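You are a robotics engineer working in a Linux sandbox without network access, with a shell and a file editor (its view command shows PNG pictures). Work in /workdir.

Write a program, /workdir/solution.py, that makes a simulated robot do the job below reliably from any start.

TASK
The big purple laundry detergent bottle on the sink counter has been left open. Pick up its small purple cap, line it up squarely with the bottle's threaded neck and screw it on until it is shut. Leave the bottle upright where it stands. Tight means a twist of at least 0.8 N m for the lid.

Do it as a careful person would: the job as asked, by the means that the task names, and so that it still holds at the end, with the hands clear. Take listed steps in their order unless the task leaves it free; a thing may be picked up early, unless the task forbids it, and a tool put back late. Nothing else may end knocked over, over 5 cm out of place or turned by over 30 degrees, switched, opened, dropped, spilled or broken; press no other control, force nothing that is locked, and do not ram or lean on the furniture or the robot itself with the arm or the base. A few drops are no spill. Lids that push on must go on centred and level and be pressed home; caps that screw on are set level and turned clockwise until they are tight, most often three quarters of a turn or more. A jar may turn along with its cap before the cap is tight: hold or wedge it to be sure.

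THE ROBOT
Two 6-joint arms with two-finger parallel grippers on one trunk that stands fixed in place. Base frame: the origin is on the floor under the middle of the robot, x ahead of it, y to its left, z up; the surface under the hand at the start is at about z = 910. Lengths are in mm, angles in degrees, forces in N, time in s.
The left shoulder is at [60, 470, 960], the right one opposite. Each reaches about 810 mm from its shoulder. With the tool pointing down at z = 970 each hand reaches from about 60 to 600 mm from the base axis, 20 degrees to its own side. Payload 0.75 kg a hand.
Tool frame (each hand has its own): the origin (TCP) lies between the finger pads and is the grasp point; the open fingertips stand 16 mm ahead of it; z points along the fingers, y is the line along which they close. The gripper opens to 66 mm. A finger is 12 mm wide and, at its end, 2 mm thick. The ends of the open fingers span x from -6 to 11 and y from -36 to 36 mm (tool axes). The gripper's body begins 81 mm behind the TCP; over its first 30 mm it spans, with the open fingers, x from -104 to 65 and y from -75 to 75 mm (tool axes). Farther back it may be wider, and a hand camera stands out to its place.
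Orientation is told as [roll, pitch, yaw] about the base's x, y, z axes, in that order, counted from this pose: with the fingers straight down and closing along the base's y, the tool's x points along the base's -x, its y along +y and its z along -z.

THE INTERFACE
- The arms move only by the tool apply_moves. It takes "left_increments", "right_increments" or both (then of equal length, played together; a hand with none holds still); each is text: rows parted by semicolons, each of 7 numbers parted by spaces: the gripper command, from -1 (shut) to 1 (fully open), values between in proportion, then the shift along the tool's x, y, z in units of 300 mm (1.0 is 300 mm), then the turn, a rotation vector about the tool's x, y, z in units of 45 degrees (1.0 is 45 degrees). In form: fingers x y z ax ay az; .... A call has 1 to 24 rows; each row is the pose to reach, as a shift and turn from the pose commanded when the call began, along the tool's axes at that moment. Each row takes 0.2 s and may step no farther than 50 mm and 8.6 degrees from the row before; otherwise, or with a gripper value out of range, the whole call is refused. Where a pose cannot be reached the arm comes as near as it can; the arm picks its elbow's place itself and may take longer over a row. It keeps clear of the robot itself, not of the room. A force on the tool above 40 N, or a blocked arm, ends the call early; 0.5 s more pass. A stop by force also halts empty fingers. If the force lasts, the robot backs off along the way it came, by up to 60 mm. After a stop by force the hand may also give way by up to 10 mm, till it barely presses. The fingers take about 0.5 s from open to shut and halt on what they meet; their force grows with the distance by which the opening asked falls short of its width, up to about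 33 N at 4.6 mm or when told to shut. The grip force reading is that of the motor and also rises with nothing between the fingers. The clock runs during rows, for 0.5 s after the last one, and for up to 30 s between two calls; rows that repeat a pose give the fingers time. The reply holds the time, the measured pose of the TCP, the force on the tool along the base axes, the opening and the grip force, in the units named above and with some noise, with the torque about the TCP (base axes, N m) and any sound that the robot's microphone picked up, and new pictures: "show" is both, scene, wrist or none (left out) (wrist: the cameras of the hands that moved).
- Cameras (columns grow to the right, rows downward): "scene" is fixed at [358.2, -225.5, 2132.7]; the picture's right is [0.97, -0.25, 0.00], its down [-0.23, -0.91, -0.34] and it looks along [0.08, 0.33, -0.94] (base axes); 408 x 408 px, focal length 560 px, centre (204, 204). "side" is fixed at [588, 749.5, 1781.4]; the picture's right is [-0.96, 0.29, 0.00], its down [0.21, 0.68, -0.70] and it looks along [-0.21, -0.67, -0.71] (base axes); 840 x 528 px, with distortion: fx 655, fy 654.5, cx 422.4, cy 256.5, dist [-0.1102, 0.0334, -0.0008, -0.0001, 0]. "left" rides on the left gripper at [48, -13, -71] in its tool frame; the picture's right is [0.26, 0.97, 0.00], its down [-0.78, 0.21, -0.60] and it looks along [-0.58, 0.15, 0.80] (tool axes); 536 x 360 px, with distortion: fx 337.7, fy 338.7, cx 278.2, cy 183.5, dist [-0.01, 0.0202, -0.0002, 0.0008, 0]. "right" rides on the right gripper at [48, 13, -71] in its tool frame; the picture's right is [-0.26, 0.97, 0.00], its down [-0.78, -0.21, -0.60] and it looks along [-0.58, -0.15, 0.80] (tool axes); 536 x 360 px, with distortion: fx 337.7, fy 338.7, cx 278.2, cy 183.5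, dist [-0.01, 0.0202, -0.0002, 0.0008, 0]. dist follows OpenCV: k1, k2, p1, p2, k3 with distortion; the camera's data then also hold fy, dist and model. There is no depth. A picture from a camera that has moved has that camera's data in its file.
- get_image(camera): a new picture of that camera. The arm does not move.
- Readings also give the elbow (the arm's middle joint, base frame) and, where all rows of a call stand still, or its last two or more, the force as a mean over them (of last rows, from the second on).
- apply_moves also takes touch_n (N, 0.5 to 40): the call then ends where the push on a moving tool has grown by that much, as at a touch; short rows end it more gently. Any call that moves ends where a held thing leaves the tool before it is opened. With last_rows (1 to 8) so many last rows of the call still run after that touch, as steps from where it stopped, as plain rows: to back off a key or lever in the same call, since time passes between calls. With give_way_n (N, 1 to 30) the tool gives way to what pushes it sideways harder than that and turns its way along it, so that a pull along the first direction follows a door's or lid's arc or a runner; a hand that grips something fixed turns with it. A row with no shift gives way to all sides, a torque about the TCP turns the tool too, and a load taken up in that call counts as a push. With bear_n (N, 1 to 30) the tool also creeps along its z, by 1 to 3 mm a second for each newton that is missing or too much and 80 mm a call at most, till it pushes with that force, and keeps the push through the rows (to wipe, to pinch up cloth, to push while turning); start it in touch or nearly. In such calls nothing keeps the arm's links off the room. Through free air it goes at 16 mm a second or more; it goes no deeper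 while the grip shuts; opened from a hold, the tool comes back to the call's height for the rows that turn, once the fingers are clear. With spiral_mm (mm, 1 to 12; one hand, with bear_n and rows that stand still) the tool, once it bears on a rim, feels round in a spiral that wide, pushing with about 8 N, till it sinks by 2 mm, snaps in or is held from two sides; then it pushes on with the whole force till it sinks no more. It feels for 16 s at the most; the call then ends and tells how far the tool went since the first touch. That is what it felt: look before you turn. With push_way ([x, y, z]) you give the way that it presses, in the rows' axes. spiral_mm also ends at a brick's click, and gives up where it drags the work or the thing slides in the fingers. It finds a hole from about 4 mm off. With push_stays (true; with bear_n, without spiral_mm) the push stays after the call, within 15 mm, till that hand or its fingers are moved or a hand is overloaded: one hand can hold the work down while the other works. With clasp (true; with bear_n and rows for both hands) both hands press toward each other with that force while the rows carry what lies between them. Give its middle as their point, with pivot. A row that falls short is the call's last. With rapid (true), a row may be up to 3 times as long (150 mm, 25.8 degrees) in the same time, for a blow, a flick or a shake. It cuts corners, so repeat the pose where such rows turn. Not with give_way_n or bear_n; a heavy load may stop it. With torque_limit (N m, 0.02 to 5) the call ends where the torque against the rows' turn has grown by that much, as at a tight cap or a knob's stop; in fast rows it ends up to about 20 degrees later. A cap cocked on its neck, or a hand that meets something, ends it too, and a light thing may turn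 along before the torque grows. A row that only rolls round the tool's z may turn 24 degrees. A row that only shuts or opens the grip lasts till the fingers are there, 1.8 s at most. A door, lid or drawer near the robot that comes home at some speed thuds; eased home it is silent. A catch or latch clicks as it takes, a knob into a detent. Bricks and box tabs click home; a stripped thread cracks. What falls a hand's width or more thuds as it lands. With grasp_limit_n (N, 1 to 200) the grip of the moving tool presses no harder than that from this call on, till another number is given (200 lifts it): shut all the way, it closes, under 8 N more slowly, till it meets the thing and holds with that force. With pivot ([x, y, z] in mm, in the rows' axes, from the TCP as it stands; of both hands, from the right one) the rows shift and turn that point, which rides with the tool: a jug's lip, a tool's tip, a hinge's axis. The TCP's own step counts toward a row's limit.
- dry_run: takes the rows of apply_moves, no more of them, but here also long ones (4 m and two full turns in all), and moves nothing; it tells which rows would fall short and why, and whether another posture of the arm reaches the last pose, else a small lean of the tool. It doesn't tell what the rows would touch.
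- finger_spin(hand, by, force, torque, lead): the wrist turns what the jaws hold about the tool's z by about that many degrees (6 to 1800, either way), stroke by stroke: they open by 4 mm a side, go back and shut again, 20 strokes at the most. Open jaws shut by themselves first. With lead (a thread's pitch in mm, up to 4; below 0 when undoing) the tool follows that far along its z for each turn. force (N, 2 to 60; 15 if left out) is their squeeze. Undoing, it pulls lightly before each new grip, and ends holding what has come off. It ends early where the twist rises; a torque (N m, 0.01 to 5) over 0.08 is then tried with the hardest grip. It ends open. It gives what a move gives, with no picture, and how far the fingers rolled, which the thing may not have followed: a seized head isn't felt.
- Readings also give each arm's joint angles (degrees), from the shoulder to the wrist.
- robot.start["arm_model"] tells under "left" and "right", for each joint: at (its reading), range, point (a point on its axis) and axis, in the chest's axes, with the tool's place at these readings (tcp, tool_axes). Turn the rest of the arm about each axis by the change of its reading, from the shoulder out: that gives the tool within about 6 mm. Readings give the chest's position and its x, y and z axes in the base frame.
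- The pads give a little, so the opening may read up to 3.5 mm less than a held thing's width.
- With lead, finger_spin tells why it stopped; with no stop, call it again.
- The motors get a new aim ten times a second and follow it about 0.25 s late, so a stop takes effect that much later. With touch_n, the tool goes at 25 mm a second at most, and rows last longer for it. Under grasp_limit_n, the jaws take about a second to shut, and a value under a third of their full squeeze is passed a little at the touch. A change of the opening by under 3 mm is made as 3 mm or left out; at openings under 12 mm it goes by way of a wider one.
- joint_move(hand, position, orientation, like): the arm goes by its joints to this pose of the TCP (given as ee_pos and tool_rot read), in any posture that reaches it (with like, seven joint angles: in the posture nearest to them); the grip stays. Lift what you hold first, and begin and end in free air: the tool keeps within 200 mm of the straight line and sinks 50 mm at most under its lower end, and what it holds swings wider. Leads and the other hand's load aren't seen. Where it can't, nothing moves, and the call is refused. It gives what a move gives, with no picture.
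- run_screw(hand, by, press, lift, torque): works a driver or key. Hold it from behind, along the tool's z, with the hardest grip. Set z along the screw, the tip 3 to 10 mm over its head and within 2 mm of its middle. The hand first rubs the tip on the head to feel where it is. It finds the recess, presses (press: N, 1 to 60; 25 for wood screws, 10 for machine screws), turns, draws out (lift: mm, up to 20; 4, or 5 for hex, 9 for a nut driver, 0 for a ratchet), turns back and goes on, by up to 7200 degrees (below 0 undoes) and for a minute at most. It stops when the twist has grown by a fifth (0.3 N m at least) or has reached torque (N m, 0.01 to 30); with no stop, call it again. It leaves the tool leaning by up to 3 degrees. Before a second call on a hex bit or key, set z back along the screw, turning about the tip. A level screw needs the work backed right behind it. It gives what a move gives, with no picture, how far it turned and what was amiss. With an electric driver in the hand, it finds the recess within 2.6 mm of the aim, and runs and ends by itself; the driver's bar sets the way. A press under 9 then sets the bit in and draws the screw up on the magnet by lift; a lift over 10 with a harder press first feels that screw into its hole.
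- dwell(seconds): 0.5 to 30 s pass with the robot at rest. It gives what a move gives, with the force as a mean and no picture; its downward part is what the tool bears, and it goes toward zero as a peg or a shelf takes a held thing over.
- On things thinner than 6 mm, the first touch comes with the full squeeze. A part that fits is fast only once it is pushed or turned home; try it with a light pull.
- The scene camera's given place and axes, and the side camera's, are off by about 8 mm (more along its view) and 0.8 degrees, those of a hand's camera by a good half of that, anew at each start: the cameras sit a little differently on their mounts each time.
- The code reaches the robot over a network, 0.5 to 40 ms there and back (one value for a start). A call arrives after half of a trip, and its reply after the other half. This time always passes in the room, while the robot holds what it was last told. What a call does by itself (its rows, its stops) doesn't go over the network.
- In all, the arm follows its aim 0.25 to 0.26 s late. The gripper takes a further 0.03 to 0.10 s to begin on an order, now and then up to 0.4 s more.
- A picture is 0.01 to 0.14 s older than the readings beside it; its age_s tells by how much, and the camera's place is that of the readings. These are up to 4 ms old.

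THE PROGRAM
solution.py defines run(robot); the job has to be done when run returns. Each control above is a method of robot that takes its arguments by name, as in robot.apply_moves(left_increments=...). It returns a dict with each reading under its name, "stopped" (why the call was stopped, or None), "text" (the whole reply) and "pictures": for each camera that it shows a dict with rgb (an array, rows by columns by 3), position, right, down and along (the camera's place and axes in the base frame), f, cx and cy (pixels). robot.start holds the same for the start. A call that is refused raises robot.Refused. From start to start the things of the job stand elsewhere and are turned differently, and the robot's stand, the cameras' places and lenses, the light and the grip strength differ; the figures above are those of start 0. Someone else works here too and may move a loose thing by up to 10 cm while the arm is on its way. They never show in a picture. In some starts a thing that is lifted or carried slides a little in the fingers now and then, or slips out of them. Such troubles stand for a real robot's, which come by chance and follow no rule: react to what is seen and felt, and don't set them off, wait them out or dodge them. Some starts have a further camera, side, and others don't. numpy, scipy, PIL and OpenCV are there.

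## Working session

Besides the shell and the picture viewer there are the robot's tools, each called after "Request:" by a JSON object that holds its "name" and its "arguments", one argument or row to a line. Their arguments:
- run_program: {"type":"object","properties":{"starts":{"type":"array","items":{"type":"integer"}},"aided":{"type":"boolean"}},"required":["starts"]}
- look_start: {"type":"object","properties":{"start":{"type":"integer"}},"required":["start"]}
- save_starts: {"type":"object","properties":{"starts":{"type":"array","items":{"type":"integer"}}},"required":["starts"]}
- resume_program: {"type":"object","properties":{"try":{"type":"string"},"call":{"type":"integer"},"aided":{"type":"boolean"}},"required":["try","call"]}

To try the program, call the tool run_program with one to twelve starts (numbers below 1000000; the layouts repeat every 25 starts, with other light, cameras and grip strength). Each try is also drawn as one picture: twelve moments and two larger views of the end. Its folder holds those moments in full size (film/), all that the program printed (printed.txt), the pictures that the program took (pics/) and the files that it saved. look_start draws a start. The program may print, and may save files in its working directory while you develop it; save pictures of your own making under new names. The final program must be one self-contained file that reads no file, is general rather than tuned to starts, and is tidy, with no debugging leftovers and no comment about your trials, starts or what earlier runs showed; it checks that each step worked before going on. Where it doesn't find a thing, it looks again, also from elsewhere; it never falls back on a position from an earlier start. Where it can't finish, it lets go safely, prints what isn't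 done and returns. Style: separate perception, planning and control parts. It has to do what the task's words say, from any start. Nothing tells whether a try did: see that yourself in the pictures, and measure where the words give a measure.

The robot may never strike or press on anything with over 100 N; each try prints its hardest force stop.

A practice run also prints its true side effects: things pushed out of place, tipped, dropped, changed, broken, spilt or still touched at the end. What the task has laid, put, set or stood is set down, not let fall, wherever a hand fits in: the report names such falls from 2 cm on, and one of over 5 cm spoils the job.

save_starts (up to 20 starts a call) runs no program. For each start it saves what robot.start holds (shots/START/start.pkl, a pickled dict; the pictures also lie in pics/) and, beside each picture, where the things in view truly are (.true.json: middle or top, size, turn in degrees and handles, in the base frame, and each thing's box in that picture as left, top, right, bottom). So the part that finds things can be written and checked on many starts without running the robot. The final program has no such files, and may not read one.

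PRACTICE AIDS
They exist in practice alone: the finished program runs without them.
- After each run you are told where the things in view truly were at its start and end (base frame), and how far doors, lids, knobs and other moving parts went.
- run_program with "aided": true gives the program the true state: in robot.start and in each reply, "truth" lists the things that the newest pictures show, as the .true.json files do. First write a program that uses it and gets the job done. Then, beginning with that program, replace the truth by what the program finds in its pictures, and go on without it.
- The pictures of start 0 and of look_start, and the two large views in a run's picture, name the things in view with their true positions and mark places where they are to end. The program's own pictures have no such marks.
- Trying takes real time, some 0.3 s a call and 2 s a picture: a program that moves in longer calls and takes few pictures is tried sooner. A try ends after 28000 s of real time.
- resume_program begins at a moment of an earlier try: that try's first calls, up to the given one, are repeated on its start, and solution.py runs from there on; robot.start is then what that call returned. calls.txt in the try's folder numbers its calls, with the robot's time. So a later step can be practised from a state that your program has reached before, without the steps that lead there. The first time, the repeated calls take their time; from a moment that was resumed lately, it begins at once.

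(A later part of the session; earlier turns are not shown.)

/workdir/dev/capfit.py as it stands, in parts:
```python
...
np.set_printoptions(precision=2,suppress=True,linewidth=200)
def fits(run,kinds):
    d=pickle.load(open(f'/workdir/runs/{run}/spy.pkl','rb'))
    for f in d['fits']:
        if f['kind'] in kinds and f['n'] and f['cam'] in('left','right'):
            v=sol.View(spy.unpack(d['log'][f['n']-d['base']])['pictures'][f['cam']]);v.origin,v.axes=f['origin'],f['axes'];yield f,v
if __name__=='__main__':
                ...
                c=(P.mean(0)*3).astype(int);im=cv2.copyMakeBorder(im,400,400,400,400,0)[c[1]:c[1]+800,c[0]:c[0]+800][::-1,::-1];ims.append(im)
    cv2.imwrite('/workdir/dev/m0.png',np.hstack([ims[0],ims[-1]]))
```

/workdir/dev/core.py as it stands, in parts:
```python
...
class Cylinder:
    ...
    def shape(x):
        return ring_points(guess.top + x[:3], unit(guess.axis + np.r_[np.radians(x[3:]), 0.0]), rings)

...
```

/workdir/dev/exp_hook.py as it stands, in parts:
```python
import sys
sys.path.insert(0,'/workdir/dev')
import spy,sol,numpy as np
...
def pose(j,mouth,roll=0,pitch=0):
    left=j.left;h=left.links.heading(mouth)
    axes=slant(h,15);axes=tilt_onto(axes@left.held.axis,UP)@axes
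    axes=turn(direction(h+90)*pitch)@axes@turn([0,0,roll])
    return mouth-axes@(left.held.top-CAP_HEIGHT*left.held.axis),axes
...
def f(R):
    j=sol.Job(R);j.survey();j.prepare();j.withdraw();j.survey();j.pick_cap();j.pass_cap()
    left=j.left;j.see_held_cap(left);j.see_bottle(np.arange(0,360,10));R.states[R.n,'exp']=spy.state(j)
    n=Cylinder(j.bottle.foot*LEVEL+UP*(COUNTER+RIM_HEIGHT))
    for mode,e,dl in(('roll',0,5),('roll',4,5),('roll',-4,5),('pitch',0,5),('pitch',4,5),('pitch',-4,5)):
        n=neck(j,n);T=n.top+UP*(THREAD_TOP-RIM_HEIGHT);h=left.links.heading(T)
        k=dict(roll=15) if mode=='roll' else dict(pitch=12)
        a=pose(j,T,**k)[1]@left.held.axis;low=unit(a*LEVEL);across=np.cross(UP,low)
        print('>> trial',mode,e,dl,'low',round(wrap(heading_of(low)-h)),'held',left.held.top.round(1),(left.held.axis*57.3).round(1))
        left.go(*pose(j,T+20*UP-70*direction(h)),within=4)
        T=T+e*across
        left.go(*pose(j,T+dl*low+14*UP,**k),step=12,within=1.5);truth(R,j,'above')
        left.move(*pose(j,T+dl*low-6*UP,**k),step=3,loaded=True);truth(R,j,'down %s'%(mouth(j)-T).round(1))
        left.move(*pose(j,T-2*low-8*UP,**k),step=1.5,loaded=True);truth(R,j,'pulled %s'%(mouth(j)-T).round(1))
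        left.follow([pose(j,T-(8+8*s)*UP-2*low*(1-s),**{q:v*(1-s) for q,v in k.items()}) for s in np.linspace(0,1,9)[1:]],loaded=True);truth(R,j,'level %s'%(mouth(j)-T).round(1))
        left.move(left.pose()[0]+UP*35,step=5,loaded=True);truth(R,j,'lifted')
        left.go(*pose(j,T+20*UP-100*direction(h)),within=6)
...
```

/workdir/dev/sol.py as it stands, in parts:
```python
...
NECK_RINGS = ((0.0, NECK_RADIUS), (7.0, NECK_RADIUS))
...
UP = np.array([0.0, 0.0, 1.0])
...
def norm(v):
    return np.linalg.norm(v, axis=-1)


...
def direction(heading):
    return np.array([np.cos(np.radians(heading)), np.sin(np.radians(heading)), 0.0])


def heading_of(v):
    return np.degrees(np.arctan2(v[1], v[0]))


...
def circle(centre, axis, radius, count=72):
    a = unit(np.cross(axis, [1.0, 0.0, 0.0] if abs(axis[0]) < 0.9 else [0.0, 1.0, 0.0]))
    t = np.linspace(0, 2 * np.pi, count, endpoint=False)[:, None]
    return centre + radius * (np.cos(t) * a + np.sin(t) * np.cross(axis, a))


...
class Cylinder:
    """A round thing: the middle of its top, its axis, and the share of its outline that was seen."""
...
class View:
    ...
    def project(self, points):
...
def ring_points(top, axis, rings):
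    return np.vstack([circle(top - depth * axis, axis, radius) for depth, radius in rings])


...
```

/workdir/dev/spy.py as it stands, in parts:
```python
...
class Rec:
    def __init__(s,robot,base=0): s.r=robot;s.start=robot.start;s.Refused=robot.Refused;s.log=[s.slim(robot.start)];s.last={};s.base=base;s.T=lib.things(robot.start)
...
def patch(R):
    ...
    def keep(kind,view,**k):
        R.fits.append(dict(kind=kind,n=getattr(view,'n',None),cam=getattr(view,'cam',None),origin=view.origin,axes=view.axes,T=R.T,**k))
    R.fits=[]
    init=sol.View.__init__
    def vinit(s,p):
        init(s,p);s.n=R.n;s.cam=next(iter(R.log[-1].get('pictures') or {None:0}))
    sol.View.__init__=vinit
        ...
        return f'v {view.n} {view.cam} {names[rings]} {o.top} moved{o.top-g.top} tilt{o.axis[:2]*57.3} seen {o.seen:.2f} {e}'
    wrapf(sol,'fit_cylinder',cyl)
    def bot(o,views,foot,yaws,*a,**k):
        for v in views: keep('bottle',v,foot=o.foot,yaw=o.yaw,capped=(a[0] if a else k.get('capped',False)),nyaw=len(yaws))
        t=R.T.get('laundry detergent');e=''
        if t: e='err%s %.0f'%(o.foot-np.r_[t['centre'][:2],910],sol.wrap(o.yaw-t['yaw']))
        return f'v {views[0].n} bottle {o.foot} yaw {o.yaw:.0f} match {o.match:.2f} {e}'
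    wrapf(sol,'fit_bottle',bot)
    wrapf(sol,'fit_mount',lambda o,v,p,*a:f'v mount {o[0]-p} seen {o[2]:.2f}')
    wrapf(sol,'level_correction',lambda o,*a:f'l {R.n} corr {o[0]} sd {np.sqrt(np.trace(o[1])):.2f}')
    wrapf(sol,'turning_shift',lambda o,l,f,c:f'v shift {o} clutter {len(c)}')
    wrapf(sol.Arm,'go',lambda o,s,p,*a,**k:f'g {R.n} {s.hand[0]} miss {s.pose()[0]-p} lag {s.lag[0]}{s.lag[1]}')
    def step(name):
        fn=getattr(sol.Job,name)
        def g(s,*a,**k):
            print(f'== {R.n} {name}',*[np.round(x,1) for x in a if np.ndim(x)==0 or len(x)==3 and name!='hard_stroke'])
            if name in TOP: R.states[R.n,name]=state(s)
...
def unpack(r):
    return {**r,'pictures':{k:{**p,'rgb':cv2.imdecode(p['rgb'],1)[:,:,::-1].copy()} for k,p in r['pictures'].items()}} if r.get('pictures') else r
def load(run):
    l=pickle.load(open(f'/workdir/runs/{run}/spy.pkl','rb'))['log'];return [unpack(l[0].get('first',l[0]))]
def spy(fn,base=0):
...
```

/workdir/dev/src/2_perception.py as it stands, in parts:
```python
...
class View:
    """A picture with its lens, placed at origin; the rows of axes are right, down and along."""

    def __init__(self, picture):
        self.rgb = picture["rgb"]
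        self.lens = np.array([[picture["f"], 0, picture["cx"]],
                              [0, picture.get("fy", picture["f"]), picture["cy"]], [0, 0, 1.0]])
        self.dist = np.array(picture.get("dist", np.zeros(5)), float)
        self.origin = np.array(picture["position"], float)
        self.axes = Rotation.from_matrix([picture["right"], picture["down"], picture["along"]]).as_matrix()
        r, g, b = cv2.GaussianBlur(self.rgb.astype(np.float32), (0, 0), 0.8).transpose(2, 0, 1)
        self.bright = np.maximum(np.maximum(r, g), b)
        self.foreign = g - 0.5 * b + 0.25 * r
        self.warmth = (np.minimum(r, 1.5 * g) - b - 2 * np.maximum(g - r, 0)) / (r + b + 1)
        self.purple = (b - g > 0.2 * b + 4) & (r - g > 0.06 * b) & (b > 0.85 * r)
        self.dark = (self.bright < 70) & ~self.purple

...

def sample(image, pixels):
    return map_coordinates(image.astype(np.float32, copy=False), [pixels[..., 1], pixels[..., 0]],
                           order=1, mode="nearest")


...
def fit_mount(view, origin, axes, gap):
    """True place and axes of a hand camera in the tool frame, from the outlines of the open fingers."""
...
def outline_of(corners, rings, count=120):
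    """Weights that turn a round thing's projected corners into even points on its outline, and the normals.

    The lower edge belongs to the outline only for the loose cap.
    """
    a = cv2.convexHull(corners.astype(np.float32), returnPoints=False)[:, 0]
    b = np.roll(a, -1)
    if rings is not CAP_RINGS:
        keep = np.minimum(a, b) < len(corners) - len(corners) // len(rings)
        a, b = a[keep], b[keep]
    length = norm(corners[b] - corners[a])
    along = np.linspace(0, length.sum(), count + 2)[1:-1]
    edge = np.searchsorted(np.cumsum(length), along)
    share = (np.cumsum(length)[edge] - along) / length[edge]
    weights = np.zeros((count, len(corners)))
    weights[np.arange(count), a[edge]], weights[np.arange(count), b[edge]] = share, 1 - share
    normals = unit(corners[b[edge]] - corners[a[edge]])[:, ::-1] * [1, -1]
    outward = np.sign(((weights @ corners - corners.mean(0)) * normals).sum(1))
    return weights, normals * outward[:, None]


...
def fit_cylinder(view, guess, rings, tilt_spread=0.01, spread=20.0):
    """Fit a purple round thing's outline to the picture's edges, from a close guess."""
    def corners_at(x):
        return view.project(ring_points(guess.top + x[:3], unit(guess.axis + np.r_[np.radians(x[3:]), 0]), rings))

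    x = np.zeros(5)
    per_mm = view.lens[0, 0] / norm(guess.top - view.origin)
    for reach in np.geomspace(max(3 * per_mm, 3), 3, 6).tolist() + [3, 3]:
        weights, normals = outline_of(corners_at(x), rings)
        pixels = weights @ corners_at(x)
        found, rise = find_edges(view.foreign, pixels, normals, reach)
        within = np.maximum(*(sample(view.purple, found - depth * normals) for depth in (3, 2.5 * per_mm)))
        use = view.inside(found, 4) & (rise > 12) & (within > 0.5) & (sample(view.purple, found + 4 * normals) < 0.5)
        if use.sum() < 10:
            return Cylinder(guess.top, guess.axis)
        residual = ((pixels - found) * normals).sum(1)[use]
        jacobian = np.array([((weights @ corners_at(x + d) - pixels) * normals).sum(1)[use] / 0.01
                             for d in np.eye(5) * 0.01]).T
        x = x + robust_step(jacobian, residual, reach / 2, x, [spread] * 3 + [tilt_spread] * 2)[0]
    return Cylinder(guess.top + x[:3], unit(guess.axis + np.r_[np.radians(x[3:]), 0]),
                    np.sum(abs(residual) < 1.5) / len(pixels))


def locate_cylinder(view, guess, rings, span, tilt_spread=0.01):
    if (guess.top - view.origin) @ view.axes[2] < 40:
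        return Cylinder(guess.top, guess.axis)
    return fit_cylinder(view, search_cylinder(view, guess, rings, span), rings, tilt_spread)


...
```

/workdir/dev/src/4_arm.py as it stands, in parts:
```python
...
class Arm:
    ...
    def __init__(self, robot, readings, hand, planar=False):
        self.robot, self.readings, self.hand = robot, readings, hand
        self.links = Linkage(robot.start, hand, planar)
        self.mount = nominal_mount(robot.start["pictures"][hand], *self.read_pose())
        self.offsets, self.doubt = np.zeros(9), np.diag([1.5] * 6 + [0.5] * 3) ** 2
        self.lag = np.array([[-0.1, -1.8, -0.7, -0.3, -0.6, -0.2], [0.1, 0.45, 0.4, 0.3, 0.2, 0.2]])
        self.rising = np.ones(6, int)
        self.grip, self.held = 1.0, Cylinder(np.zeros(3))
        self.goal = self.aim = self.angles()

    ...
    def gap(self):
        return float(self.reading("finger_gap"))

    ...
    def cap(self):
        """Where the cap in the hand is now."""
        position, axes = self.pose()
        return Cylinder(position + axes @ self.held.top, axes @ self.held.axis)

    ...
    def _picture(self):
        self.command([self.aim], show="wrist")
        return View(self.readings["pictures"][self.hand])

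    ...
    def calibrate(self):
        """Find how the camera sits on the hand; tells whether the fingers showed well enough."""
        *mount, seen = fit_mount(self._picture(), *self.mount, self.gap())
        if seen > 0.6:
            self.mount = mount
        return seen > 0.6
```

```bash
cd /workdir; for s in 0 2 5 6 7 14; do echo S$s; grep '^>>' runs/025_start$s/out.txt | python3 -c "
import sys,re
o=''
for l in sys.stdin:
    w=l.split()
    if w[1]=='trial':
        if o: print(o)
        o=' '.join(w[2:4])+(' '+l[l.index('held'):].strip() if w[2:4]==['roll','0'] else '')+' |'
    else:
        m=re.search(r'out (\S+) left (\S+) up (\S+) tilt (\S+)',l);o+=' %s(%.0f,%.0f,%s t%s)'%(w[1][0],float(m[1]),float(m[2]),m[3],m[4]) if w[1]!='lifted' else ''
print(o)"; done
```

```text
S0
roll 0 held [-26.3   0.8  -2.4] [-55.    0.7 -16.2] | a(-0,-9,13 t15) d(-4,-9,-2 t15) p(-4,-9,-1 t15) l(-6,-4,0 t4)
roll 4 | a(3,-10,14 t15) d(2,-13,0 t15) p(1,-10,0 t15) l(0,-2,1 t3)
roll -4 | a(-5,-9,13 t15) d(-4,-11,0 t16) p(-4,-9,-1 t16) l(-6,-4,0 t4)
pitch 0 | a(9,-2,14 t11) d(8,-1,-1 t10) p(3,-1,-6 t10) l(-0,-1,-15 t2)
pitch 4 | a(8,2,9 t8) d(5,3,1 t7) p(3,3,1 t7) l(-2,4,2 t6)
pitch -4 | a(11,-4,4 t6) d(7,-5,1 t4) p(3,-5,1 t3) l(-2,-5,4 t10)
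S2
roll 0 held [-29.1   0.1  -3.3] [-55.3   0.1 -15.1] | a(2,-9,13 t14) d(2,-10,0 t15) p(2,-7,-2 t15) l(1,-0,-15 t6)
roll 4 | a(4,-10,14 t15) d(4,-12,3 t14) p(3,-9,-1 t15) l(3,-5,0 t3)
roll -4 | a(-4,-10,15 t17) d(-4,-12,0 t17) p(-3,-10,0 t17) l(-2,-5,-1 t5)
pitch 0 | a(9,2,14 t12) d(8,1,-2 t11) p(4,0,-8 t11) l(1,1,-16 t2)
pitch 4 | a(9,3,12 t12) d(10,4,0 t10) p(6,2,0 t10) l(0,0,1 t3)
pitch -4 | a(6,-5,11 t12) d(7,-6,3 t10) p(4,-4,3 t10) l(0,-5,1 t2)
S5
roll 0 held [-26.    0.4  -3.4] [-55.9   0.1 -12.5] | a(-36,-5,14 t15) d(-36,-5,4 t15) p(-37,-4,4 t15) l(-38,0,0 t3)
roll 4 | a(-25,-6,13 t15) d(-26,-8,5 t14) p(-26,-7,4 t14) l(-26,-2,0 t3)
roll -4 | a(-18,-7,12 t17) d(-19,-8,5 t16) p(-19,-8,4 t16) l(-21,-3,-1 t7)
pitch 0 | a(-11,3,17 t7) d(-14,3,3 t6) p(-18,2,3 t6) l(-23,2,0 t7)
pitch 4 | a(-5,5,5 t11) d(-9,4,4 t8) p(-12,4,4 t8) l(-17,4,0 t4)
pitch -4 | a(-5,-35,12 t12) d(-9,-36,5 t11) p(-13,-36,5 t10) l(-18,-36,1 t3)
S6
roll 0 held [-28.1   0.3  -2.2] [-55.4  -0.  -14.8] | a(2,-10,13 t15) d(-1,-9,-3 t15) p(-1,-5,-2 t15) l(0,1,-10 t1)
roll 4 | a(7,-10,13 t15) d(4,-11,2 t15) p(2,-10,2 t14) l(2,-3,1 t2)
roll -4 | a(-3,-10,11 t15) d(-4,-10,-1 t16) p(-4,-9,-1 t16) l(-8,-3,0 t3)
pitch 0 | a(8,-1,11 t12) d(9,-0,-2 t11) p(3,1,-8 t11) l(0,0,-13 t1)
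pitch 4 | a(9,4,14 t11) d(8,2,-1 t11) p(3,1,-5 t11) l(0,1,-13 t1)
pitch -4 | a(12,-5,13 t11) d(9,-4,1 t11) p(3,-4,2 t10) l(-2,-3,0 t2)
S7
roll 0 held [-28.5   0.6  -1.5] [-55.5   0.3 -14.4] | a(-1,-7,10 t16) d(-2,-8,-3 t16) p(-2,-4,-7 t16) l(-2,-0,-11 t6)
roll 4 | a(4,-10,13 t14) d(2,-9,2 t14) p(2,-8,2 t13) l(0,0,1 t2)
roll -4 | a(-4,-10,12 t14) d(-5,-12,-1 t14) p(-5,-10,-1 t14) l(-6,-6,0 t3)
pitch 0 | a(10,-2,14 t11) d(10,-0,-2 t11) p(4,-0,-6 t11) l(0,0,-9 t1)
pitch 4 | a(4,5,14 t11) d(9,5,1 t11) p(6,3,1 t10) l(1,4,1 t2)
pitch -4 | a(8,-4,10 t9) d(8,-4,1 t8) p(4,-3,1 t8) l(0,-2,2 t5)
S14
roll 0 held [-25.6   0.1  -0.2] [-55.6   0.  -13.7] | a(1,-10,12 t14) d(-2,-10,-3 t15) p(-3,-5,-3 t14) l(-4,-1,0 t3)
roll 4 | a(4,-11,14 t14) d(2,-11,0 t14) p(1,-8,0 t14) l(0,0,-3 t2)
roll -4 | a(-4,-8,14 t17) d(-6,-9,2 t17) p(-6,-9,2 t17) l(-8,-3,0 t3)
pitch 0 | a(10,2,13 t11) d(9,1,-2 t11) p(3,1,-7 t11) l(1,0,-15 t1)
pitch 4 | a(9,3,15 t12) d(8,4,2 t11) p(3,4,3 t10) l(-4,4,1 t2)
pitch -4 | a(10,-2,14 t11) d(8,-3,0 t11) p(4,-3,0 t11) l(-3,-2,0 t2)
```

```bash
cd /workdir; for s in 0 2 5 6 7 14; do echo S$s; awk '/== .* pass_cap/{f=1} f' runs/025_start$s/out.txt | grep -B3 -A4 -m1 -E '^#[0-9]+ t[0-9]+ l .* g5[0-9]\.' | grep -E '^#' | cut -c1-75;  awk '/== .* pass_cap/{f=1} f' runs/025_start$s/out.txt | grep -B1 -m1 -E 'right cap' | tail -1 >/dev/null; awk '/== .* pass_cap/{f=1} f' runs/025_start$s/out.txt | grep -m1 -E '^#.* r n1 .*wrist' | cut -c1-75; done
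```

```text
S0
#40 t64 l n6 p[399.6, -90.3, 1199.1] ypr[-59.1  18.    0.8] F[-12  17 -10] 
#41 t65 l n1 p[399.6, -90.3, 1199.0] ypr[-59.2  18.    0.8] F[-4  3  2] T[0
#42 t66 r n1 p[392.1, -99.0, 1237.9] ypr[49.8 54.9 -1.5] F[-12 -15 -19] T[0
#43 t68 r n5 p[382.9, -109.0, 1258.1] ypr[50.7 54.7 -1.2] F[-12 -14 -19] T[
#44 t69 r n6 p[371.5, -123.5, 1282.3] ypr[49.7 46.5 -1.8] F[11 14 18] T[-0.
#31 t52 r n1 p[392.3, -99.0, 1238.5] ypr[49.8 54.6 -1.3] F[ 0 -1  1] T[-0.0
S2
#38 t61 l n6 p[388.2, -91.8, 1209.9] ypr[-58.8  13.6  -3.2] F[-11  19  -9] 
#39 t62 l n3 p[387.4, -92.8, 1211.1] ypr[-59.   13.4  -3.1] F[-10  19 -10] 
#40 t64 l n1 p[387.6, -93.3, 1211.4] ypr[-59.   13.4  -3. ] F[0 1 4] T[0.53
#41 t65 r n1 p[390.2, -94.8, 1236.4] ypr[55.2 55.1 -4.6] F[ 6  5 12] T[-0.2
#42 t66 r n5 p[381.3, -105.9, 1257.4] ypr[55.  55.  -4.4] F[-15 -16 -22] T[
#43 t68 r n6 p[368.0, -120.4, 1281.7] ypr[54.3 47.  -5.2] F[13 16 19] T[-0.
#31 t51 r n1 p[389.3, -96.5, 1236.0] ypr[55.  55.3 -4.5] F[-12 -15 -18] T[0
S5
#40 t63 l n3 p[374.7, -97.1, 1199.5] ypr[-61.7  11.4   3.8] F[ 10 -21   7] 
#41 t64 l n3 p[375.6, -96.9, 1197.5] ypr[-61.9  11.5   4.1] F[ 2 -4  7] T[0
#42 t66 l n1 p[376.5, -96.5, 1197.2] ypr[-61.6  11.5   4.1] F[-5 12  0] T[-
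#43 t67 r n1 p[390.1, -94.4, 1220.1] ypr[46.7 58.1  1.3] F[-2 -4 -5] T[0.07
#44 t68 r n5 p[381.8, -103.6, 1240.4] ypr[46.6 58.2  1.2] F[-15 -18 -24] T[
#45 t70 r n6 p[368.1, -120.1, 1263.5] ypr[47.3 50.1  1. ] F[14 16 21] T[-0.
#32 t52 r n1 p[389.9, -95.3, 1220.4] ypr[46.5 58.1  1.3] F[ -9 -12 -12] T[-
S6
#40 t62 l n3 p[390.2, -90.1, 1200.9] ypr[-59.   15.2  -2.6] F[-10  17  -7] 
#41 t64 l n3 p[391.2, -89.2, 1203.0] ypr[-58.4  15.3  -2.6] F[-10  19 -11] 
#42 t65 l n1 p[390.8, -89.9, 1203.1] ypr[-58.6  15.3  -2.7] F[-8 15 -1] T[-
#43 t67 r n1 p[390.8, -95.1, 1228.8] ypr[47.2 56.   1. ] F[ 7  9 13] T[-0.2
#44 t68 r n4 p[382.4, -104.9, 1245.4] ypr[47.  56.3  1.2] F[-11 -11 -17] T[
#45 t70 r n6 p[368.0, -121.0, 1273.3] ypr[47.2 48.3  1.4] F[13 13 18] T[-0.
#33 t53 r n1 p[389.5, -95.7, 1230.1] ypr[47.1 56.   1.2] F[-6 -9 -8] T[0.08
S7
#44 t68 l n3 p[383.5, -97.5, 1209.4] ypr[-60.8  14.2   1.5] F[-8 14 -5] T[0
#45 t70 l n3 p[384.0, -97.1, 1209.9] ypr[-60.6  14.    1.7] F[ 11 -22   9] 
#46 t71 l n1 p[383.6, -96.4, 1209.9] ypr[-60.6  14.    1.7] F[  8 -15   4] 
#47 t72 r n1 p[392.5, -96.7, 1232.1] ypr[52.2 48.8 -3.6] F[ -7 -11 -14] T[0
#48 t73 r n4 p[383.1, -108.8, 1248.0] ypr[52.3 48.9 -3.3] F[ -1   1 -10] T[
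#49 t75 r n6 p[369.2, -121.3, 1277.1] ypr[51.3 40.6 -3.8] F[11 12 16] T[-0.
#32 t53 r n1 p[392.5, -96.5, 1233.1] ypr[52.3 48.6 -3.4] F[3 2 7] T[-0.3, 0
S14
#49 t73 l n3 p[384.4, -86.6, 1207.5] ypr[-59.   13.9  -2.2] F[ 4 -7 -2] T[0
#50 t74 l n3 p[386.5, -86.1, 1207.4] ypr[-59.2  13.9  -2.2] F[-11  16  -8] 
#51 t75 l n1 p[385.6, -87.3, 1207.3] ypr[-59.1  13.9  -2.2] F[-8 13 -1] T[-
#52 t76 r n1 p[393.0, -92.5, 1228.4] ypr[45.  55.6  2.3] F[ 8  9 15] T[-0.3
#53 t78 r n4 p[382.7, -103.0, 1248.1] ypr[44.4 56.4  2.8] F[-14 -15 -19] T[
#54 t79 r n6 p[371.3, -117.8, 1272.7] ypr[45.  48.2  2.8] F[ 9  8 10] T[-0.
#37 t58 r n1 p[391.4, -92.9, 1230.0] ypr[45.  55.5  2.7] F[ -9 -12 -14] T[0
```

```bash
cd /workdir; grep -E "left neck|bottle \[" runs/025_start5/out.txt | grep ^v| cut -c1-150 | sed -n 2,12p; for s in 0 2 6 7 14; do grep -E "left neck" runs/025_start$s/out.txt | head -2| cut -c1-150; done; grep '^>>' runs/025_start6/out.txt | grep -A4 "trial pitch" | cut -c1-140
```

```text
v 16 bottle [506.2 117.5 910. ] yaw 45 match 0.90 err[4.2 6.5 0. ] 8
v 51 bottle [513.1 122.  920. ] yaw 40 match 0.93 err[11.1 11.  10. ] 3
v 51 bottle [511.  121.2 920. ] yaw 42 match 0.93 err[ 9.  10.2 10. ] 5
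v 54 left neck [ 489.8  117.6 1163. ] moved[-18.1  19.8  -0. ] tilt[-0. -0.] seen 0.79 err[-12.2   6.6   1. ]
v 56 left neck [ 474.4  132.9 1162.2] moved[-17.4  18.1  -0.2] tilt[-0. -0.] seen 0.70 err[-27.6  21.9   0.2]
v 71 left neck [ 500.7  105.6 1163.8] moved[ 1.3 -2.4  0.7] tilt[-0. -0.] seen 0.85 err[-1.3 -5.4  1.8]
v 73 left neck [ 478.4  126.7 1163.1] moved[-28.8  29.3   0.6] tilt[-0. -0.] seen 0.72 err[-23.6  15.7   1.1]
v 87 left neck [ 500.5  104.7 1163.6] moved[-2.8  3.1  0.9] tilt[-0. -0.] seen 0.85 err[-1.5 -6.3  1.6]
v 89 left neck [ 489.1  116.1 1162.8] moved[-15.9  16.5   1. ] tilt[-0. -0.] seen 0.77 err[-12.9   5.1   0.8]
v 103 left neck [ 506.3   99.9 1163.3] moved[-8.5  7.9  1.3] tilt[-0. -0.] seen 0.86 err[  4.3 -11.1   1.3]
v 105 left neck [ 482.4  121.8 1163.5] moved[-24.9  25.9   1.9] tilt[-0. -0.] seen 0.65 err[-19.6  10.8   1.5]
v 53 left neck [ 552.4  193.7 1162. ] moved[-7.   3.4  0.6] tilt[0. 0.] seen 0.95 err[11.4  1.7 -0. ]
v 55 left neck [ 550.5  193.7 1163. ] moved[-4.   3.4  0. ] tilt[0. 0.] seen 0.96 err[9.5 1.7 1. ]
v 52 left neck [ 410.5  144.  1165.8] moved[-7.9  7.3 -0.6] tilt[0. 0.] seen 0.97 err[-5.5 -0.   3.8]
v 54 left neck [ 409.6  144.8 1166. ] moved[-2.8  3.8  0.9] tilt[0. 0.] seen 0.97 err[-6.4  0.8  4. ]
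v 54 left neck [ 638.6  147.7 1165. ] moved[-7.2  3.8  0.6] tilt[0. 0.] seen 0.96 err[1.6 0.7 3. ]
v 56 left neck [ 639.1  147.6 1165.3] moved[-2.2  2.  -0.7] tilt[0. 0.] seen 0.87 err[2.1 0.6 3.3]
v 58 left neck [ 620.7  169.2 1163.8] moved[-0.8  1.4  0.8] tilt[0. 0.] seen 0.97 err[-3.3 -0.8  1.8]
v 60 left neck [ 619.8  169.3 1163.5] moved[-0.5  1.1  0.3] tilt[0. 0.] seen 1.00 err[-4.2 -0.7  1.5]
v 63 left neck [ 600.3  119.1 1162.3] moved[-2.4  2.3  0.1] tilt[0. 0.] seen 0.97 err[-0.7  0.1  0.3]
v 65 left neck [ 598.7  119.3 1162.2] moved[-3.9  2.8  0.4] tilt[0. 0.] seen 0.97 err[-2.3  0.3  0.2]
>> trial pitch 0 5 low 0 held [-28.    0.3  -2.4] [-55.3  -0.1 -15. ]
>> above out 8.5 left -1.0 up 11 tilt 12 bottle [638.0, 147.0, 1051.0] 0 F [ 25. -14.  12.]
>> down [ 4.1 -2.2 -1.8] out 9.4 left -0.5 up -2 tilt 11 bottle [638.0, 147.0, 1051.0] 0 F [ 27. -16.  14.]
>> pulled [-0.7  1.8 -8. ] out 3.1 left 0.6 up -8 tilt 11 bottle [638.0, 147.0, 1051.0] 0 F [ 27. -16.  14.]
>> level [ -0.7   1.1 -13.5] out 0.0 left 0.0 up -13 tilt 1 bottle [638.0, 147.0, 1051.0] 0 F [ 21. -10.   9.]
--
>> trial pitch 4 5 low 0 held [-28.2   0.2  -2.1] [-55.4   0.  -14.7]
>> above out 9.2 left 4.0 up 14 tilt 11 bottle [638.0, 147.0, 1051.0] 0 F [-22.  12. -15.]
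>> down [ 2.6 -3.1 -0.9] out 8.0 left 2.2 up -1 tilt 11 bottle [638.0, 147.0, 1051.0] 0 F [ 29. -16.  16.]
>> pulled [-3.5 -1.  -4.9] out 3.1 left 0.6 up -5 tilt 11 bottle [637.0, 148.0, 1052.0] 0 F [ 28. -17.  15.]
>> level [ -2.1  -1.7 -12.5] out 0.4 left 1.4 up -13 tilt 1 bottle [637.0, 147.0, 1051.0] 0 F [ 20. -13.   8.]
--
>> trial pitch -4 5 low 0 held [-28.1   0.2  -2.2] [-55.3  -0.1 -14.9]
>> above out 11.9 left -4.8 up 13 tilt 11 bottle [638.0, 147.0, 1051.0] 0 F [-20.  11. -12.]
>> down [ 3.4 -1.1  1.2] out 9.1 left -4.1 up 1 tilt 11 bottle [638.0, 147.0, 1051.0] 0 F [ 28. -16.  16.]
>> pulled [-2.6  3.6  2.4] out 3.3 left -3.9 up 2 tilt 10 bottle [637.0, 148.0, 1052.0] 0 F [ 28. -15.  17.]
>> level [-2.9  4.1  0.3] out -1.6 left -3.2 up 0 tilt 2 bottle [637.0, 148.0, 1051.0] 0 F [ 18. -11.  12.]
```

```bash
cd /workdir; cat > dev/showfit.py <<'E'
import sys,numpy as np,cv2
sys.path.insert(0,'/workdir/dev');import sol,capfit
# showfit.py run kind half scale call... -> dev/m0.png
RINGS=dict(cap=sol.CAP_RINGS,neck=sol.NECK_RINGS,seated=sol.SEATED_RINGS);half,S=int(sys.argv[3]),float(sys.argv[4]);ims={}
for f,v in capfit.fits(sys.argv[1],(sys.argv[2],)):
    if str(f['n']) in sys.argv[5:]:
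        im=cv2.resize((255*(v.rgb/255)**0.7).astype(np.uint8)[:,:,::-1],None,fx=S,fy=S,interpolation=cv2.INTER_CUBIC)
        P=(v.project(sol.ring_points(f['top'],f['axis'],RINGS[f['kind']]))+.5)*S
        for p in P[::2]: cv2.circle(im,tuple(np.round(p).astype(int)),1,(0,255,0),-1)
        h=int(half*S);c=P.mean(0).astype(int);im=cv2.copyMakeBorder(im,h,h,h,h,0)[max(c[1],0)+h//3:max(c[1],0)+2*h-h//3,max(c[0],0):max(c[0],0)+2*h][::-1,::-1].copy()
        cv2.putText(im,f"{f['n']} {f['seen']:.2f}",(4,16),0,0.5,(0,255,255),1);ims[f['n']]=im
H=max(i.shape[0] for i in ims.values());cv2.imwrite('/workdir/dev/m0.png',np.hstack([cv2.copyMakeBorder(i,0,H-i.shape[0],0,0,0) for i in ims.values()]))
E
python3 dev/showfit.py 025_start5 neck 130 2 54 56
```

```text
(no output)
```

View /workdir/dev/m0.png

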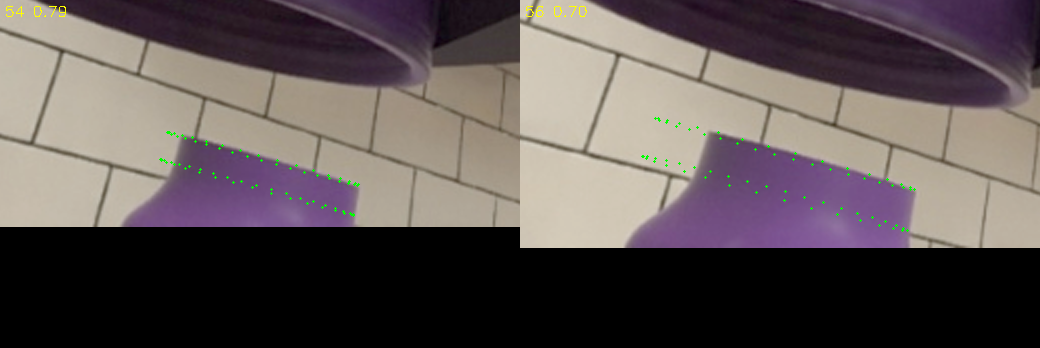

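```bash
cd /workdir; cat > dev/t6.py <<'E'
import sys,numpy as np,cv2,pickle
sys.path.insert(0,'/workdir/dev');import sol,capfit
np.set_printoptions(precision=1,suppress=True,linewidth=200)
ims=[]
for f,v in capfit.fits('025_start5',('neck',)):
    if f['n']==56:
        c=v.project(f['top']-5*sol.UP).astype(int)
        for dx in range(-60,70,12):
            y=int(c[1]+dx*0.27);print(dx,v.rgb[y,c[0]+dx],v.purple[y,c[0]+dx],end=' | ')
        print();print('white',np.median(v.rgb[v.bright>np.percentile(v.bright,75)],0), 'cap under',v.rgb[c[1]+70,c[0]+40])
        m=v.rgb.copy();m[v.purple]=(m[v.purple]*0.3+[0,150,0]);ims.append(m[::-1,::-1,::-1])
for run in('025_start0','025_start7'):
  for f,v in capfit.fits(run,('neck',)):
    m=v.rgb.copy();m[v.purple]=(m[v.purple]*0.3+[0,150,0]);ims.append(m[::-1,::-1,::-1]);print('white',np.median(v.rgb[v.bright>np.percentile(v.bright,75)],0));break
cv2.imwrite('dev/m0.png',cv2.resize(np.hstack(ims),None,fx=0.8,fy=0.8,interpolation=cv2.INTER_AREA))
E
python3 dev/t6.py
```

```text
-60 [ 90  56 107] True | -48 [ 87  52 108] True | -36 [ 87  54 107] True | -24 [ 87  55 105] True | -12 [ 80  47 100] True | 0 [72 43 87] True | 12 [67 40 81] True | 24 [64 41 70] True | 36 [80 64 75] False | 48 [182 170 148] False | 60 [184 172 150] False | 
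white [194. 183. 162.] cap under [35 23 23]
white [180. 179. 171.]
white [200. 194. 190.]
```

View /workdir/dev/m0.png

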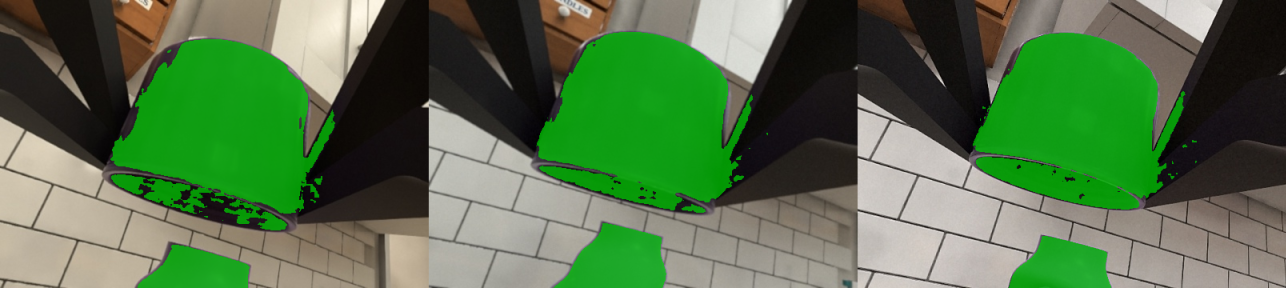

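```bash
cd /workdir; python3 - <<'E'
p='dev/src/2_perception.py';s=open(p).read()
s=s.replace('''    def __init__(self, picture):
        self.rgb = picture["rgb"]''','''    def __init__(self, picture, white=(1.0, 1.0, 1.0)):
        self.rgb = picture["rgb"]''')
s=s.replace("cv2.GaussianBlur(self.rgb.astype(np.float32), (0, 0), 0.8)","cv2.GaussianBlur((self.rgb / white).astype(np.float32), (0, 0), 0.8)")
s=s.replace('''def sample(image, pixels):''','''def white_of(view):
    """The colour cast of a picture that shows mostly the white wall."""
    colour = np.median(view.rgb[view.bright >= np.percentile(view.bright, 75)], 0) + 1
    return np.clip(colour / colour[1], 0.85, 1.15)


def sample(image, pixels):''')
s=s.replace('''    The lower edge belongs to the outline only for the loose cap.
''','''    The lower edge belongs to the outline only for the loose cap. The neck's short sides get extra points.
''')
s=s.replace('''    length = norm(corners[b] - corners[a])
    along =''','''    length = norm(corners[b] - corners[a])
    if rings is NECK_RINGS:
        length = length * np.where(np.maximum(a, b) >= len(corners) // 2, 4, 1)
    along =''')
s=s.replace("within = np.maximum(*(sample(view.purple, found - depth * normals) for depth in (3, 2.5 * per_mm)))",
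 "within = np.max([sample(view.purple, found - depth * normals) for depth in (3, 2 * per_mm, 4 * per_mm)], 0)")
open(p,'w').write(s)
p='dev/src/4_arm.py';s=open(p).read()
s=s.replace('''return View(self.readings["pictures"][self.hand])''','''return View(self.readings["pictures"][self.hand], self.white)''')
s=s.replace('''        self.offsets, self.doubt = np.zeros(9)''','''        self.white = np.ones(3)
        self.offsets, self.doubt = np.zeros(9)''')
s=s.replace('''        """Find how the camera sits on the hand; tells whether the fingers showed well enough."""
        *mount, seen = fit_mount(self._picture(), *self.mount, self.gap())
        if seen > 0.6:
            self.mount = mount''','''        """Find how the camera sits on the hand and its colour cast; tells whether the fingers showed."""
        view = self._picture()
        *mount, seen = fit_mount(view, *self.mount, self.gap())
        if seen > 0.6:
            self.mount, self.white = mount, white_of(view)''')
open(p,'w').write(s)
p='dev/spy.py';s=open(p).read()
s=s.replace("def vinit(s,p):\n        init(s,p);","def vinit(s,p,white=(1.,1.,1.)):\n        init(s,p,white);s.white=white;")
s=s.replace("axes=view.axes,T=R.T,**k)","axes=view.axes,white=view.white,T=R.T,**k)")
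s=s.replace("""lambda o,v,p,*a:f'v mount {o[0]-p} seen {o[2]:.2f}')""","""lambda o,v,p,*a:f'v mount {o[0]-p} seen {o[2]:.2f} white {100*sol.white_of(v)}')""")
open(p,'w').write(s)
p='dev/capfit.py';s=open(p).read()
s=s.replace("['pictures'][f['cam']]);v.origin","['pictures'][f['cam']],f.get('white',white(d,f['cam'])));v.origin")
s=s.replace("def fits(run,kinds):","def white(d,cam):\n    return sol.white_of(sol.View(spy.unpack([r for r in d['log'][1:] if cam in (r.get('pictures') or {})][0])['pictures'][cam]))\ndef fits(run,kinds):")
open(p,'w').write(s)
E
bash dev/build.sh; cat > dev/t7.py <<'E'
import sys,numpy as np,pickle
sys.path.insert(0,'/workdir/dev');import sol,capfit
np.set_printoptions(precision=1,suppress=True,linewidth=200)
for s in(0,2,5,6,7,14):
    o=f'S{s} {100*capfit.white(pickle.load(open(f"runs/025_start{s}/spy.pkl","rb")),"left")} '
    for k,(f,v) in enumerate(capfit.fits(f'025_start{s}',('neck',))):
        if k>5: break
        t=np.r_[f['T']['laundry detergent']['centre'][:2],1162];h=sol.heading_of(t-[60,470,0])
        c=sol.locate_cylinder(v,sol.Cylinder(t+[12,-10,5]),sol.NECK_RINGS,35);e=c.top-t
        o+='(%.1f %.1f %.1f|%.2f) '%(e@sol.direction(h),e@sol.direction(h+90),e[2],c.seen)
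    print(o)
E
python3 dev/t7.py
```

```text
S0 [100.5 100.   95.4] (9.1 7.2 -0.0|0.96) (7.5 6.2 1.0|0.97) (8.3 7.2 0.9|0.97) (7.1 6.1 1.1|0.98) (8.4 6.6 0.7|0.96) (7.4 6.1 1.4|0.97) 
S2 [103.2 100.   98.2] (-3.9 -3.7 3.8|0.98) (-5.1 -3.8 4.0|0.97) (-4.2 -4.4 3.5|0.97) (-5.7 -2.3 3.7|0.83) (-4.7 -2.4 3.6|0.83) (-6.1 -3.6 4.1|0.72) 
S5 [105.6 100.   88.8] (2.3 -4.6 1.3|0.97) (1.8 -4.1 1.2|0.98) (2.9 -5.0 1.8|0.97) (1.3 -5.5 1.8|0.98) (3.1 -5.8 1.6|0.96) (1.5 -5.7 0.9|0.97) 
S6 [106.7 100.   91.7] (1.1 1.4 3.0|0.99) (-0.3 1.7 3.1|1.00) (1.8 1.8 3.2|0.99) (0.5 1.7 3.5|1.00) (1.3 1.8 3.2|0.98) (0.1 2.3 3.2|1.00) 
S7 [103.1 100.   97.4] (-2.3 -2.2 1.8|1.00) (-3.2 -2.6 1.5|1.00) (-2.5 -2.2 2.1|0.98) (-2.8 -3.2 1.8|1.00) (-1.0 -3.0 1.9|1.00) (-3.0 -3.0 1.5|0.98) 
S14 [103.4 100.   99.5] (-0.4 -0.3 0.3|0.98) (-2.0 -1.0 0.2|0.97) (-0.7 -0.8 0.3|0.97) (-2.0 -1.0 0.7|0.97) (-0.1 -0.8 0.7|0.99) (-1.9 -1.0 -0.2|0.97) 
```

```bash
cd /workdir; python3 - <<'E'
s=open('dev/exp_hook.py').read()
s=s.replace("(('roll',0,5),('roll',4,5),('roll',-4,5),('pitch',0,5),('pitch',4,5),('pitch',-4,5))","(('roll',0,8),('roll',3,8),('roll',-3,8),('roll',5,8),('roll',-5,8))")
s=s.replace("dict(roll=15)","dict(roll=28)")
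s=s.replace("T+dl*low+14*UP","T+dl*low+20*UP").replace("T+20*UP-70*direction(h)","T+26*UP-70*direction(h)")
s=s.replace("T+dl*low-6*UP","T+dl*low-9*UP").replace("T-2*low-8*UP,**k","T+0.5*low-10*UP,**k")
s=s.replace("pose(j,T-(8+8*s)*UP-2*low*(1-s),**{q:v*(1-s) for q,v in k.items()}) for s in np.linspace(0,1,9)[1:]]","pose(j,T-(10+6*s)*UP+low*(min(0,24.2-27.2*np.cos(np.radians(28*(1-s))))*min(1,3*(1-s))),**{q:v*(1-s) for q,v in k.items()}) for s in np.linspace(0,1,15)[1:]]")
open('dev/exp_hook.py','w').write(s)
E
cp dev/exp_hook.py solution.py; cat > dev/hk.sh <<'E'
for d in runs/$1_start*; do echo $d; grep '^>>' $d/out.txt | python3 -c "
import sys,re,math
o=''
for l in sys.stdin:
    w=l.split()
    if w[1]=='trial':
        if o: print(o)
        o=' '.join(w[2:4])+' |'
    else:
        m=re.search(r'out (\S+) left (\S+) up (\S+) tilt (\S+)',l);o+=' %s(%.0f,%.0f,%s t%s)'%(w[1][0],float(m[1]),float(m[2]),m[3],m[4]) if w[1]!='lifted' else ''
print(o)"; grep -E '^!.*STOP|Trouble' $d/out.txt | cut -c1-150; done
E
```

```text
(no output)
```

Request:
{"name": "run_program", "arguments": {
  "starts": [4,5,10,15],
  "aided": true
}}

```text
start 4: the program ran to its end; ended at 206 s after 137 calls; force stops 0; side effects: detergent/cap is still touched; picture: runs/026_start4/film.png
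truly, at the start (base frame, mm): laundry detergent middle [667.0, 181.0, 1051.0], turned 128.0 degrees; dish cloth middle [530.0, -590.0, 911.0], its own corners [[709.0, -717.0, 911.0], [660.0, -421.0, 911.0], [359.0, -465.0, 911.0], [411.0, -764.0, 911.0]], 100% lying open; dinner plate middle [510.0, -200.0, 920.0], turned 90.0 degrees; kitchen roll middle [650.0, -710.0, 1026.0], turned 90.0 degrees
truly, at the end (base frame, mm): laundry detergent middle [669.0, 188.0, 1051.0], turned 132.0 degrees; lid middle [572.0, 226.0, 1234.0], turned 130.0 degrees; sponge middle [450.0, 70.0, 926.0]; dinner plate middle [510.0, -200.0, 920.0], turned 90.0 degrees; mug middle [758.0, -16.0, 958.0], turned 130.0 degrees; dishwasher power button middle [339.0, 0.0, 771.0], slid to -0.0 (shut 0.0, open 2.0); dishwasher program dial middle [330.0, -60.0, 777.0], turned to 0.0 degrees (shut 0.0, open 240.0); candles drawer middle [846.0, 365.0, 1500.0], slid to 0.0 (shut 0.0, open 95.0); tap spout middle [789.0, 595.0, 1182.0], turned to 0.0 degrees (shut 0.0, open 60.0)
truly, parts that move: tap spout turns from 0 (shut) to 60 (open) degrees: 0 at the start, 0 to 0 on the way, 0 at the end; dishwasher program dial turns from 0 (shut) to 240 (open) degrees: 0 at the start, 0 to 0 on the way, 0 at the end; dishwasher power button slides from 0 (shut) to 2 (open) mm: -0 at the start, -0 to -0 on the way, -0 at the end; candles drawer slides from 0 (shut) to 95 (open) mm: 0 at the start, 0 to 0 on the way, 0 at the end; ginger drawer slides from 0 (shut) to 95 (open) mm: 0 at the start, 0 to 0 on the way, 0 at the end

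start 5: the program ran to its end; ended at 196 s after 134 calls; force stops 0; side effects: detergent/cap is still touched; picture: runs/026_start5/film.png
truly, at the start (base frame, mm): laundry detergent middle [502.0, 111.0, 1052.0], turned 37.0 degrees; dinner plate middle [460.0, -350.0, 920.0], turned 90.0 degrees; dish cloth middle [480.0, -740.0, 911.0], its own corners [[659.0, -867.0, 911.0], [610.0, -571.0, 911.0], [309.0, -615.0, 911.0], [361.0, -914.0, 911.0]], 100% lying open; tap spout middle [739.0, 445.0, 1182.0], turned to 0.0 degrees (shut 0.0, open 60.0); lid middle [520.0, -150.0, 930.0], turned 90.0 degrees
truly, at the end (base frame, mm): laundry detergent middle [503.0, 111.0, 1052.0], turned 38.0 degrees; lid middle [421.0, 177.0, 1231.0], turned 114.0 degrees; sponge middle [400.0, -80.0, 926.0]; dishwasher power button middle [289.0, -150.0, 771.0], slid to -0.0 (shut 0.0, open 2.0); dishwasher program dial middle [280.0, -210.0, 777.0], turned to 0.0 degrees (shut 0.0, open 240.0); dinner plate middle [460.0, -350.0, 920.0], turned 90.0 degrees; tap spout middle [739.0, 445.0, 1182.0], turned to 0.0 degrees (shut 0.0, open 60.0); mug middle [708.0, -166.0, 958.0], turned 130.0 degrees
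truly, parts that move: tap spout turns from 0 (shut) to 60 (open) degrees: 0 at the start, 0 to 0 on the way, 0 at the end; dishwasher program dial turns from 0 (shut) to 240 (open) degrees: 0 at the start, 0 to 0 on the way, 0 at the end; dishwasher power button slides from 0 (shut) to 2 (open) mm: -0 at the start, -0 to -0 on the way, -0 at the end; candles drawer slides from 0 (shut) to 95 (open) mm: -0 at the start, -0 to -0 on the way, -0 at the end

start 10: the program ran to its end; ended at 198 s after 136 calls; force stops 0; side effects: detergent/cap is still touched; picture: runs/026_start10/film.png
truly, at the start (base frame, mm): laundry detergent middle [620.0, 150.0, 1051.0], turned -118.0 degrees; dish cloth middle [480.0, -640.0, 911.0], its own corners [[659.0, -767.0, 911.0], [610.0, -471.0, 911.0], [309.0, -515.0, 911.0], [361.0, -814.0, 911.0]], 100% lying open; dinner plate middle [460.0, -250.0, 920.0], turned 90.0 degrees; kitchen roll middle [600.0, -760.0, 1026.0], turned 90.0 degrees; tap spout middle [739.0, 545.0, 1182.0], turned to 0.0 degrees (shut 0.0, open 60.0)
truly, at the end (base frame, mm): laundry detergent middle [623.0, 149.0, 1051.0], turned -112.0 degrees; lid middle [530.0, 176.0, 1251.0], turned 123.0 degrees; sponge middle [400.0, 20.0, 926.0]; dinner plate middle [460.0, -250.0, 920.0], turned 90.0 degrees; mug middle [708.0, -66.0, 958.0], turned 130.0 degrees; dishwasher power button middle [289.0, -50.0, 771.0], slid to -0.0 (shut 0.0, open 2.0); dishwasher program dial middle [280.0, -110.0, 777.0], turned to 0.0 degrees (shut 0.0, open 240.0); candles drawer middle [796.0, 315.0, 1500.0], slid to 0.0 (shut 0.0, open 95.0); tap spout middle [739.0, 545.0, 1182.0], turned to 0.0 degrees (shut 0.0, open 60.0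); ginger drawer middle [796.0, 315.0, 1592.0], slid to 0.0 (shut 0.0, open 95.0)
truly, parts that move: tap spout turns from 0 (shut) to 60 (open) degrees: 0 at the start, 0 to 0 on the way, 0 at the end; dishwasher program dial turns from 0 (shut) to 240 (open) degrees: 0 at the start, 0 to 0 on the way, 0 at the end; dishwasher power button slides from 0 (shut) to 2 (open) mm: -0 at the start, -0 to -0 on the way, -0 at the end; candles drawer slides from 0 (shut) to 95 (open) mm: 0 at the start, 0 to 0 on the way, 0 at the end; tap lever turns from 0 (shut) to 40 (open) degrees: 0 at the start, 0 to 0 on the way, 0 at the end; ginger drawer slides from 0 (shut) to 95 (open) mm: 0 at the start, 0 to 0 on the way, 0 at the end; bouillon drawer slides from 0 (shut) to 95 (open) mm: 0 at the start, 0 to 0 on the way, 0 at the end

start 15: the program ran to its end; ended at 208 s after 141 calls; force stops 0; side effects: detergent/cap is still touched; picture: runs/026_start15/film.png
truly, at the start (base frame, mm): laundry detergent middle [546.0, 68.0, 1051.0], turned -158.0 degrees; dinner plate middle [460.0, -350.0, 920.0], turned 90.0 degrees; dish cloth middle [480.0, -740.0, 911.0], its own corners [[659.0, -867.0, 911.0], [610.0, -571.0, 911.0], [309.0, -615.0, 911.0], [361.0, -914.0, 911.0]], 100% lying open; tap spout middle [739.0, 445.0, 1182.0], turned to 0.0 degrees (shut 0.0, open 60.0); lid middle [520.0, -150.0, 930.0], turned 90.0 degrees
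truly, at the end (base frame, mm): laundry detergent middle [550.0, 71.0, 1051.0], turned -160.0 degrees; lid middle [468.0, 136.0, 1230.0], turned 122.0 degrees; sponge middle [400.0, -80.0, 926.0]; dinner plate middle [460.0, -350.0, 920.0], turned 90.0 degrees; mug middle [708.0, -166.0, 958.0], turned 130.0 degrees; tap spout middle [739.0, 445.0, 1182.0], turned to 0.0 degrees (shut 0.0, open 60.0); candles drawer middle [796.0, 215.0, 1500.0], slid to -0.0 (shut 0.0, open 95.0)
truly, parts that move: tap spout turns from 0 (shut) to 60 (open) degrees: 0 at the start, 0 to 0 on the way, 0 at the end; candles drawer slides from 0 (shut) to 95 (open) mm: -0 at the start, -0 to -0 on the way, -0 at the end
```

```bash
cd /workdir; bash dev/hk.sh 026
```

```text
runs/026_start10
roll 0 | a(-1,-13,14 t27) d(-3,-12,-7 t27) p(-3,-11,-8 t27) l(0,0,-23 t4)
roll 3 | a(3,-17,18 t26) d(0,-16,-4 t26) p(0,-16,-3 t26) l(2,0,-13 t4)
roll -3 | a(-3,-14,14 t27) d(-6,-15,-5 t27) p(-4,-13,-7 t28) l(-5,-2,-2 t7)
roll 5 | a(3,-16,17 t26) d(1,-18,-2 t27) p(2,-9,-8 t26) l(2,1,-18 t0)
roll -5 | a(1,-42,40 t26) d(2,-42,12 t26) p(9,-38,-5 t26) l(4,-25,8 t1)
runs/026_start15
roll 0 | a(-0,-17,19 t26) d(-2,-17,-6 t26) p(-2,-16,-6 t27) l(-1,-5,0 t1)
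roll 3 | a(2,-18,16 t27) d(-0,-20,-5 t27) p(-0,-17,-4 t27) l(1,-6,0 t2)
roll -3 | a(-4,-17,18 t25) d(-7,-18,0 t25) p(-7,-18,-1 t25) l(-5,-9,0 t1)
roll 5 | a(5,-15,19 t28) d(1,-17,-3 t28) p(1,-16,-3 t28) l(2,-4,-1 t3)
roll -5 | a(-6,-19,20 t28) d(-6,-21,-2 t28) p(-6,-18,-4 t28) l(-6,-8,0 t5)
runs/026_start4
roll 0 | a(-1,-16,16 t26) d(-2,-16,-7 t27) p(-2,-15,-7 t27) l(-3,-3,0 t1)
roll 3 | a(2,-17,17 t27) d(-1,-17,-4 t27) p(-0,-11,-7 t27) l(1,-0,-10 t1)
roll -3 | a(-4,-17,17 t27) d(-5,-18,-3 t27) p(-4,-16,-4 t27) l(-4,-6,1 t3)
roll 5 | a(4,-17,18 t28) d(0,-18,-3 t28) p(0,-15,-3 t28) l(1,-0,0 t1)
roll -5 | a(-6,-16,16 t31) d(-8,-20,-1 t31) p(-6,-20,-3 t31) l(-6,-11,1 t3)
runs/026_start5
roll 0 | a(-1,-15,19 t28) d(-2,-20,-5 t28) p(-2,-18,-5 t28) l(-1,-3,0 t4)
roll 3 | a(2,-17,18 t26) d(0,-18,-5 t26) p(-0,-17,-4 t26) l(0,-4,1 t3)
roll -3 | a(-5,-17,19 t28) d(-5,-17,-2 t28) p(-3,-15,-3 t28) l(-1,-2,-16 t1)
roll 5 | a(4,-18,20 t26) d(1,-19,-2 t26) p(1,-14,-7 t26) l(4,-2,-14 t1)
roll -5 | a(-6,-18,19 t26) d(-8,-18,2 t26) p(-7,-17,-1 t26) l(-7,-4,1 t2)
```

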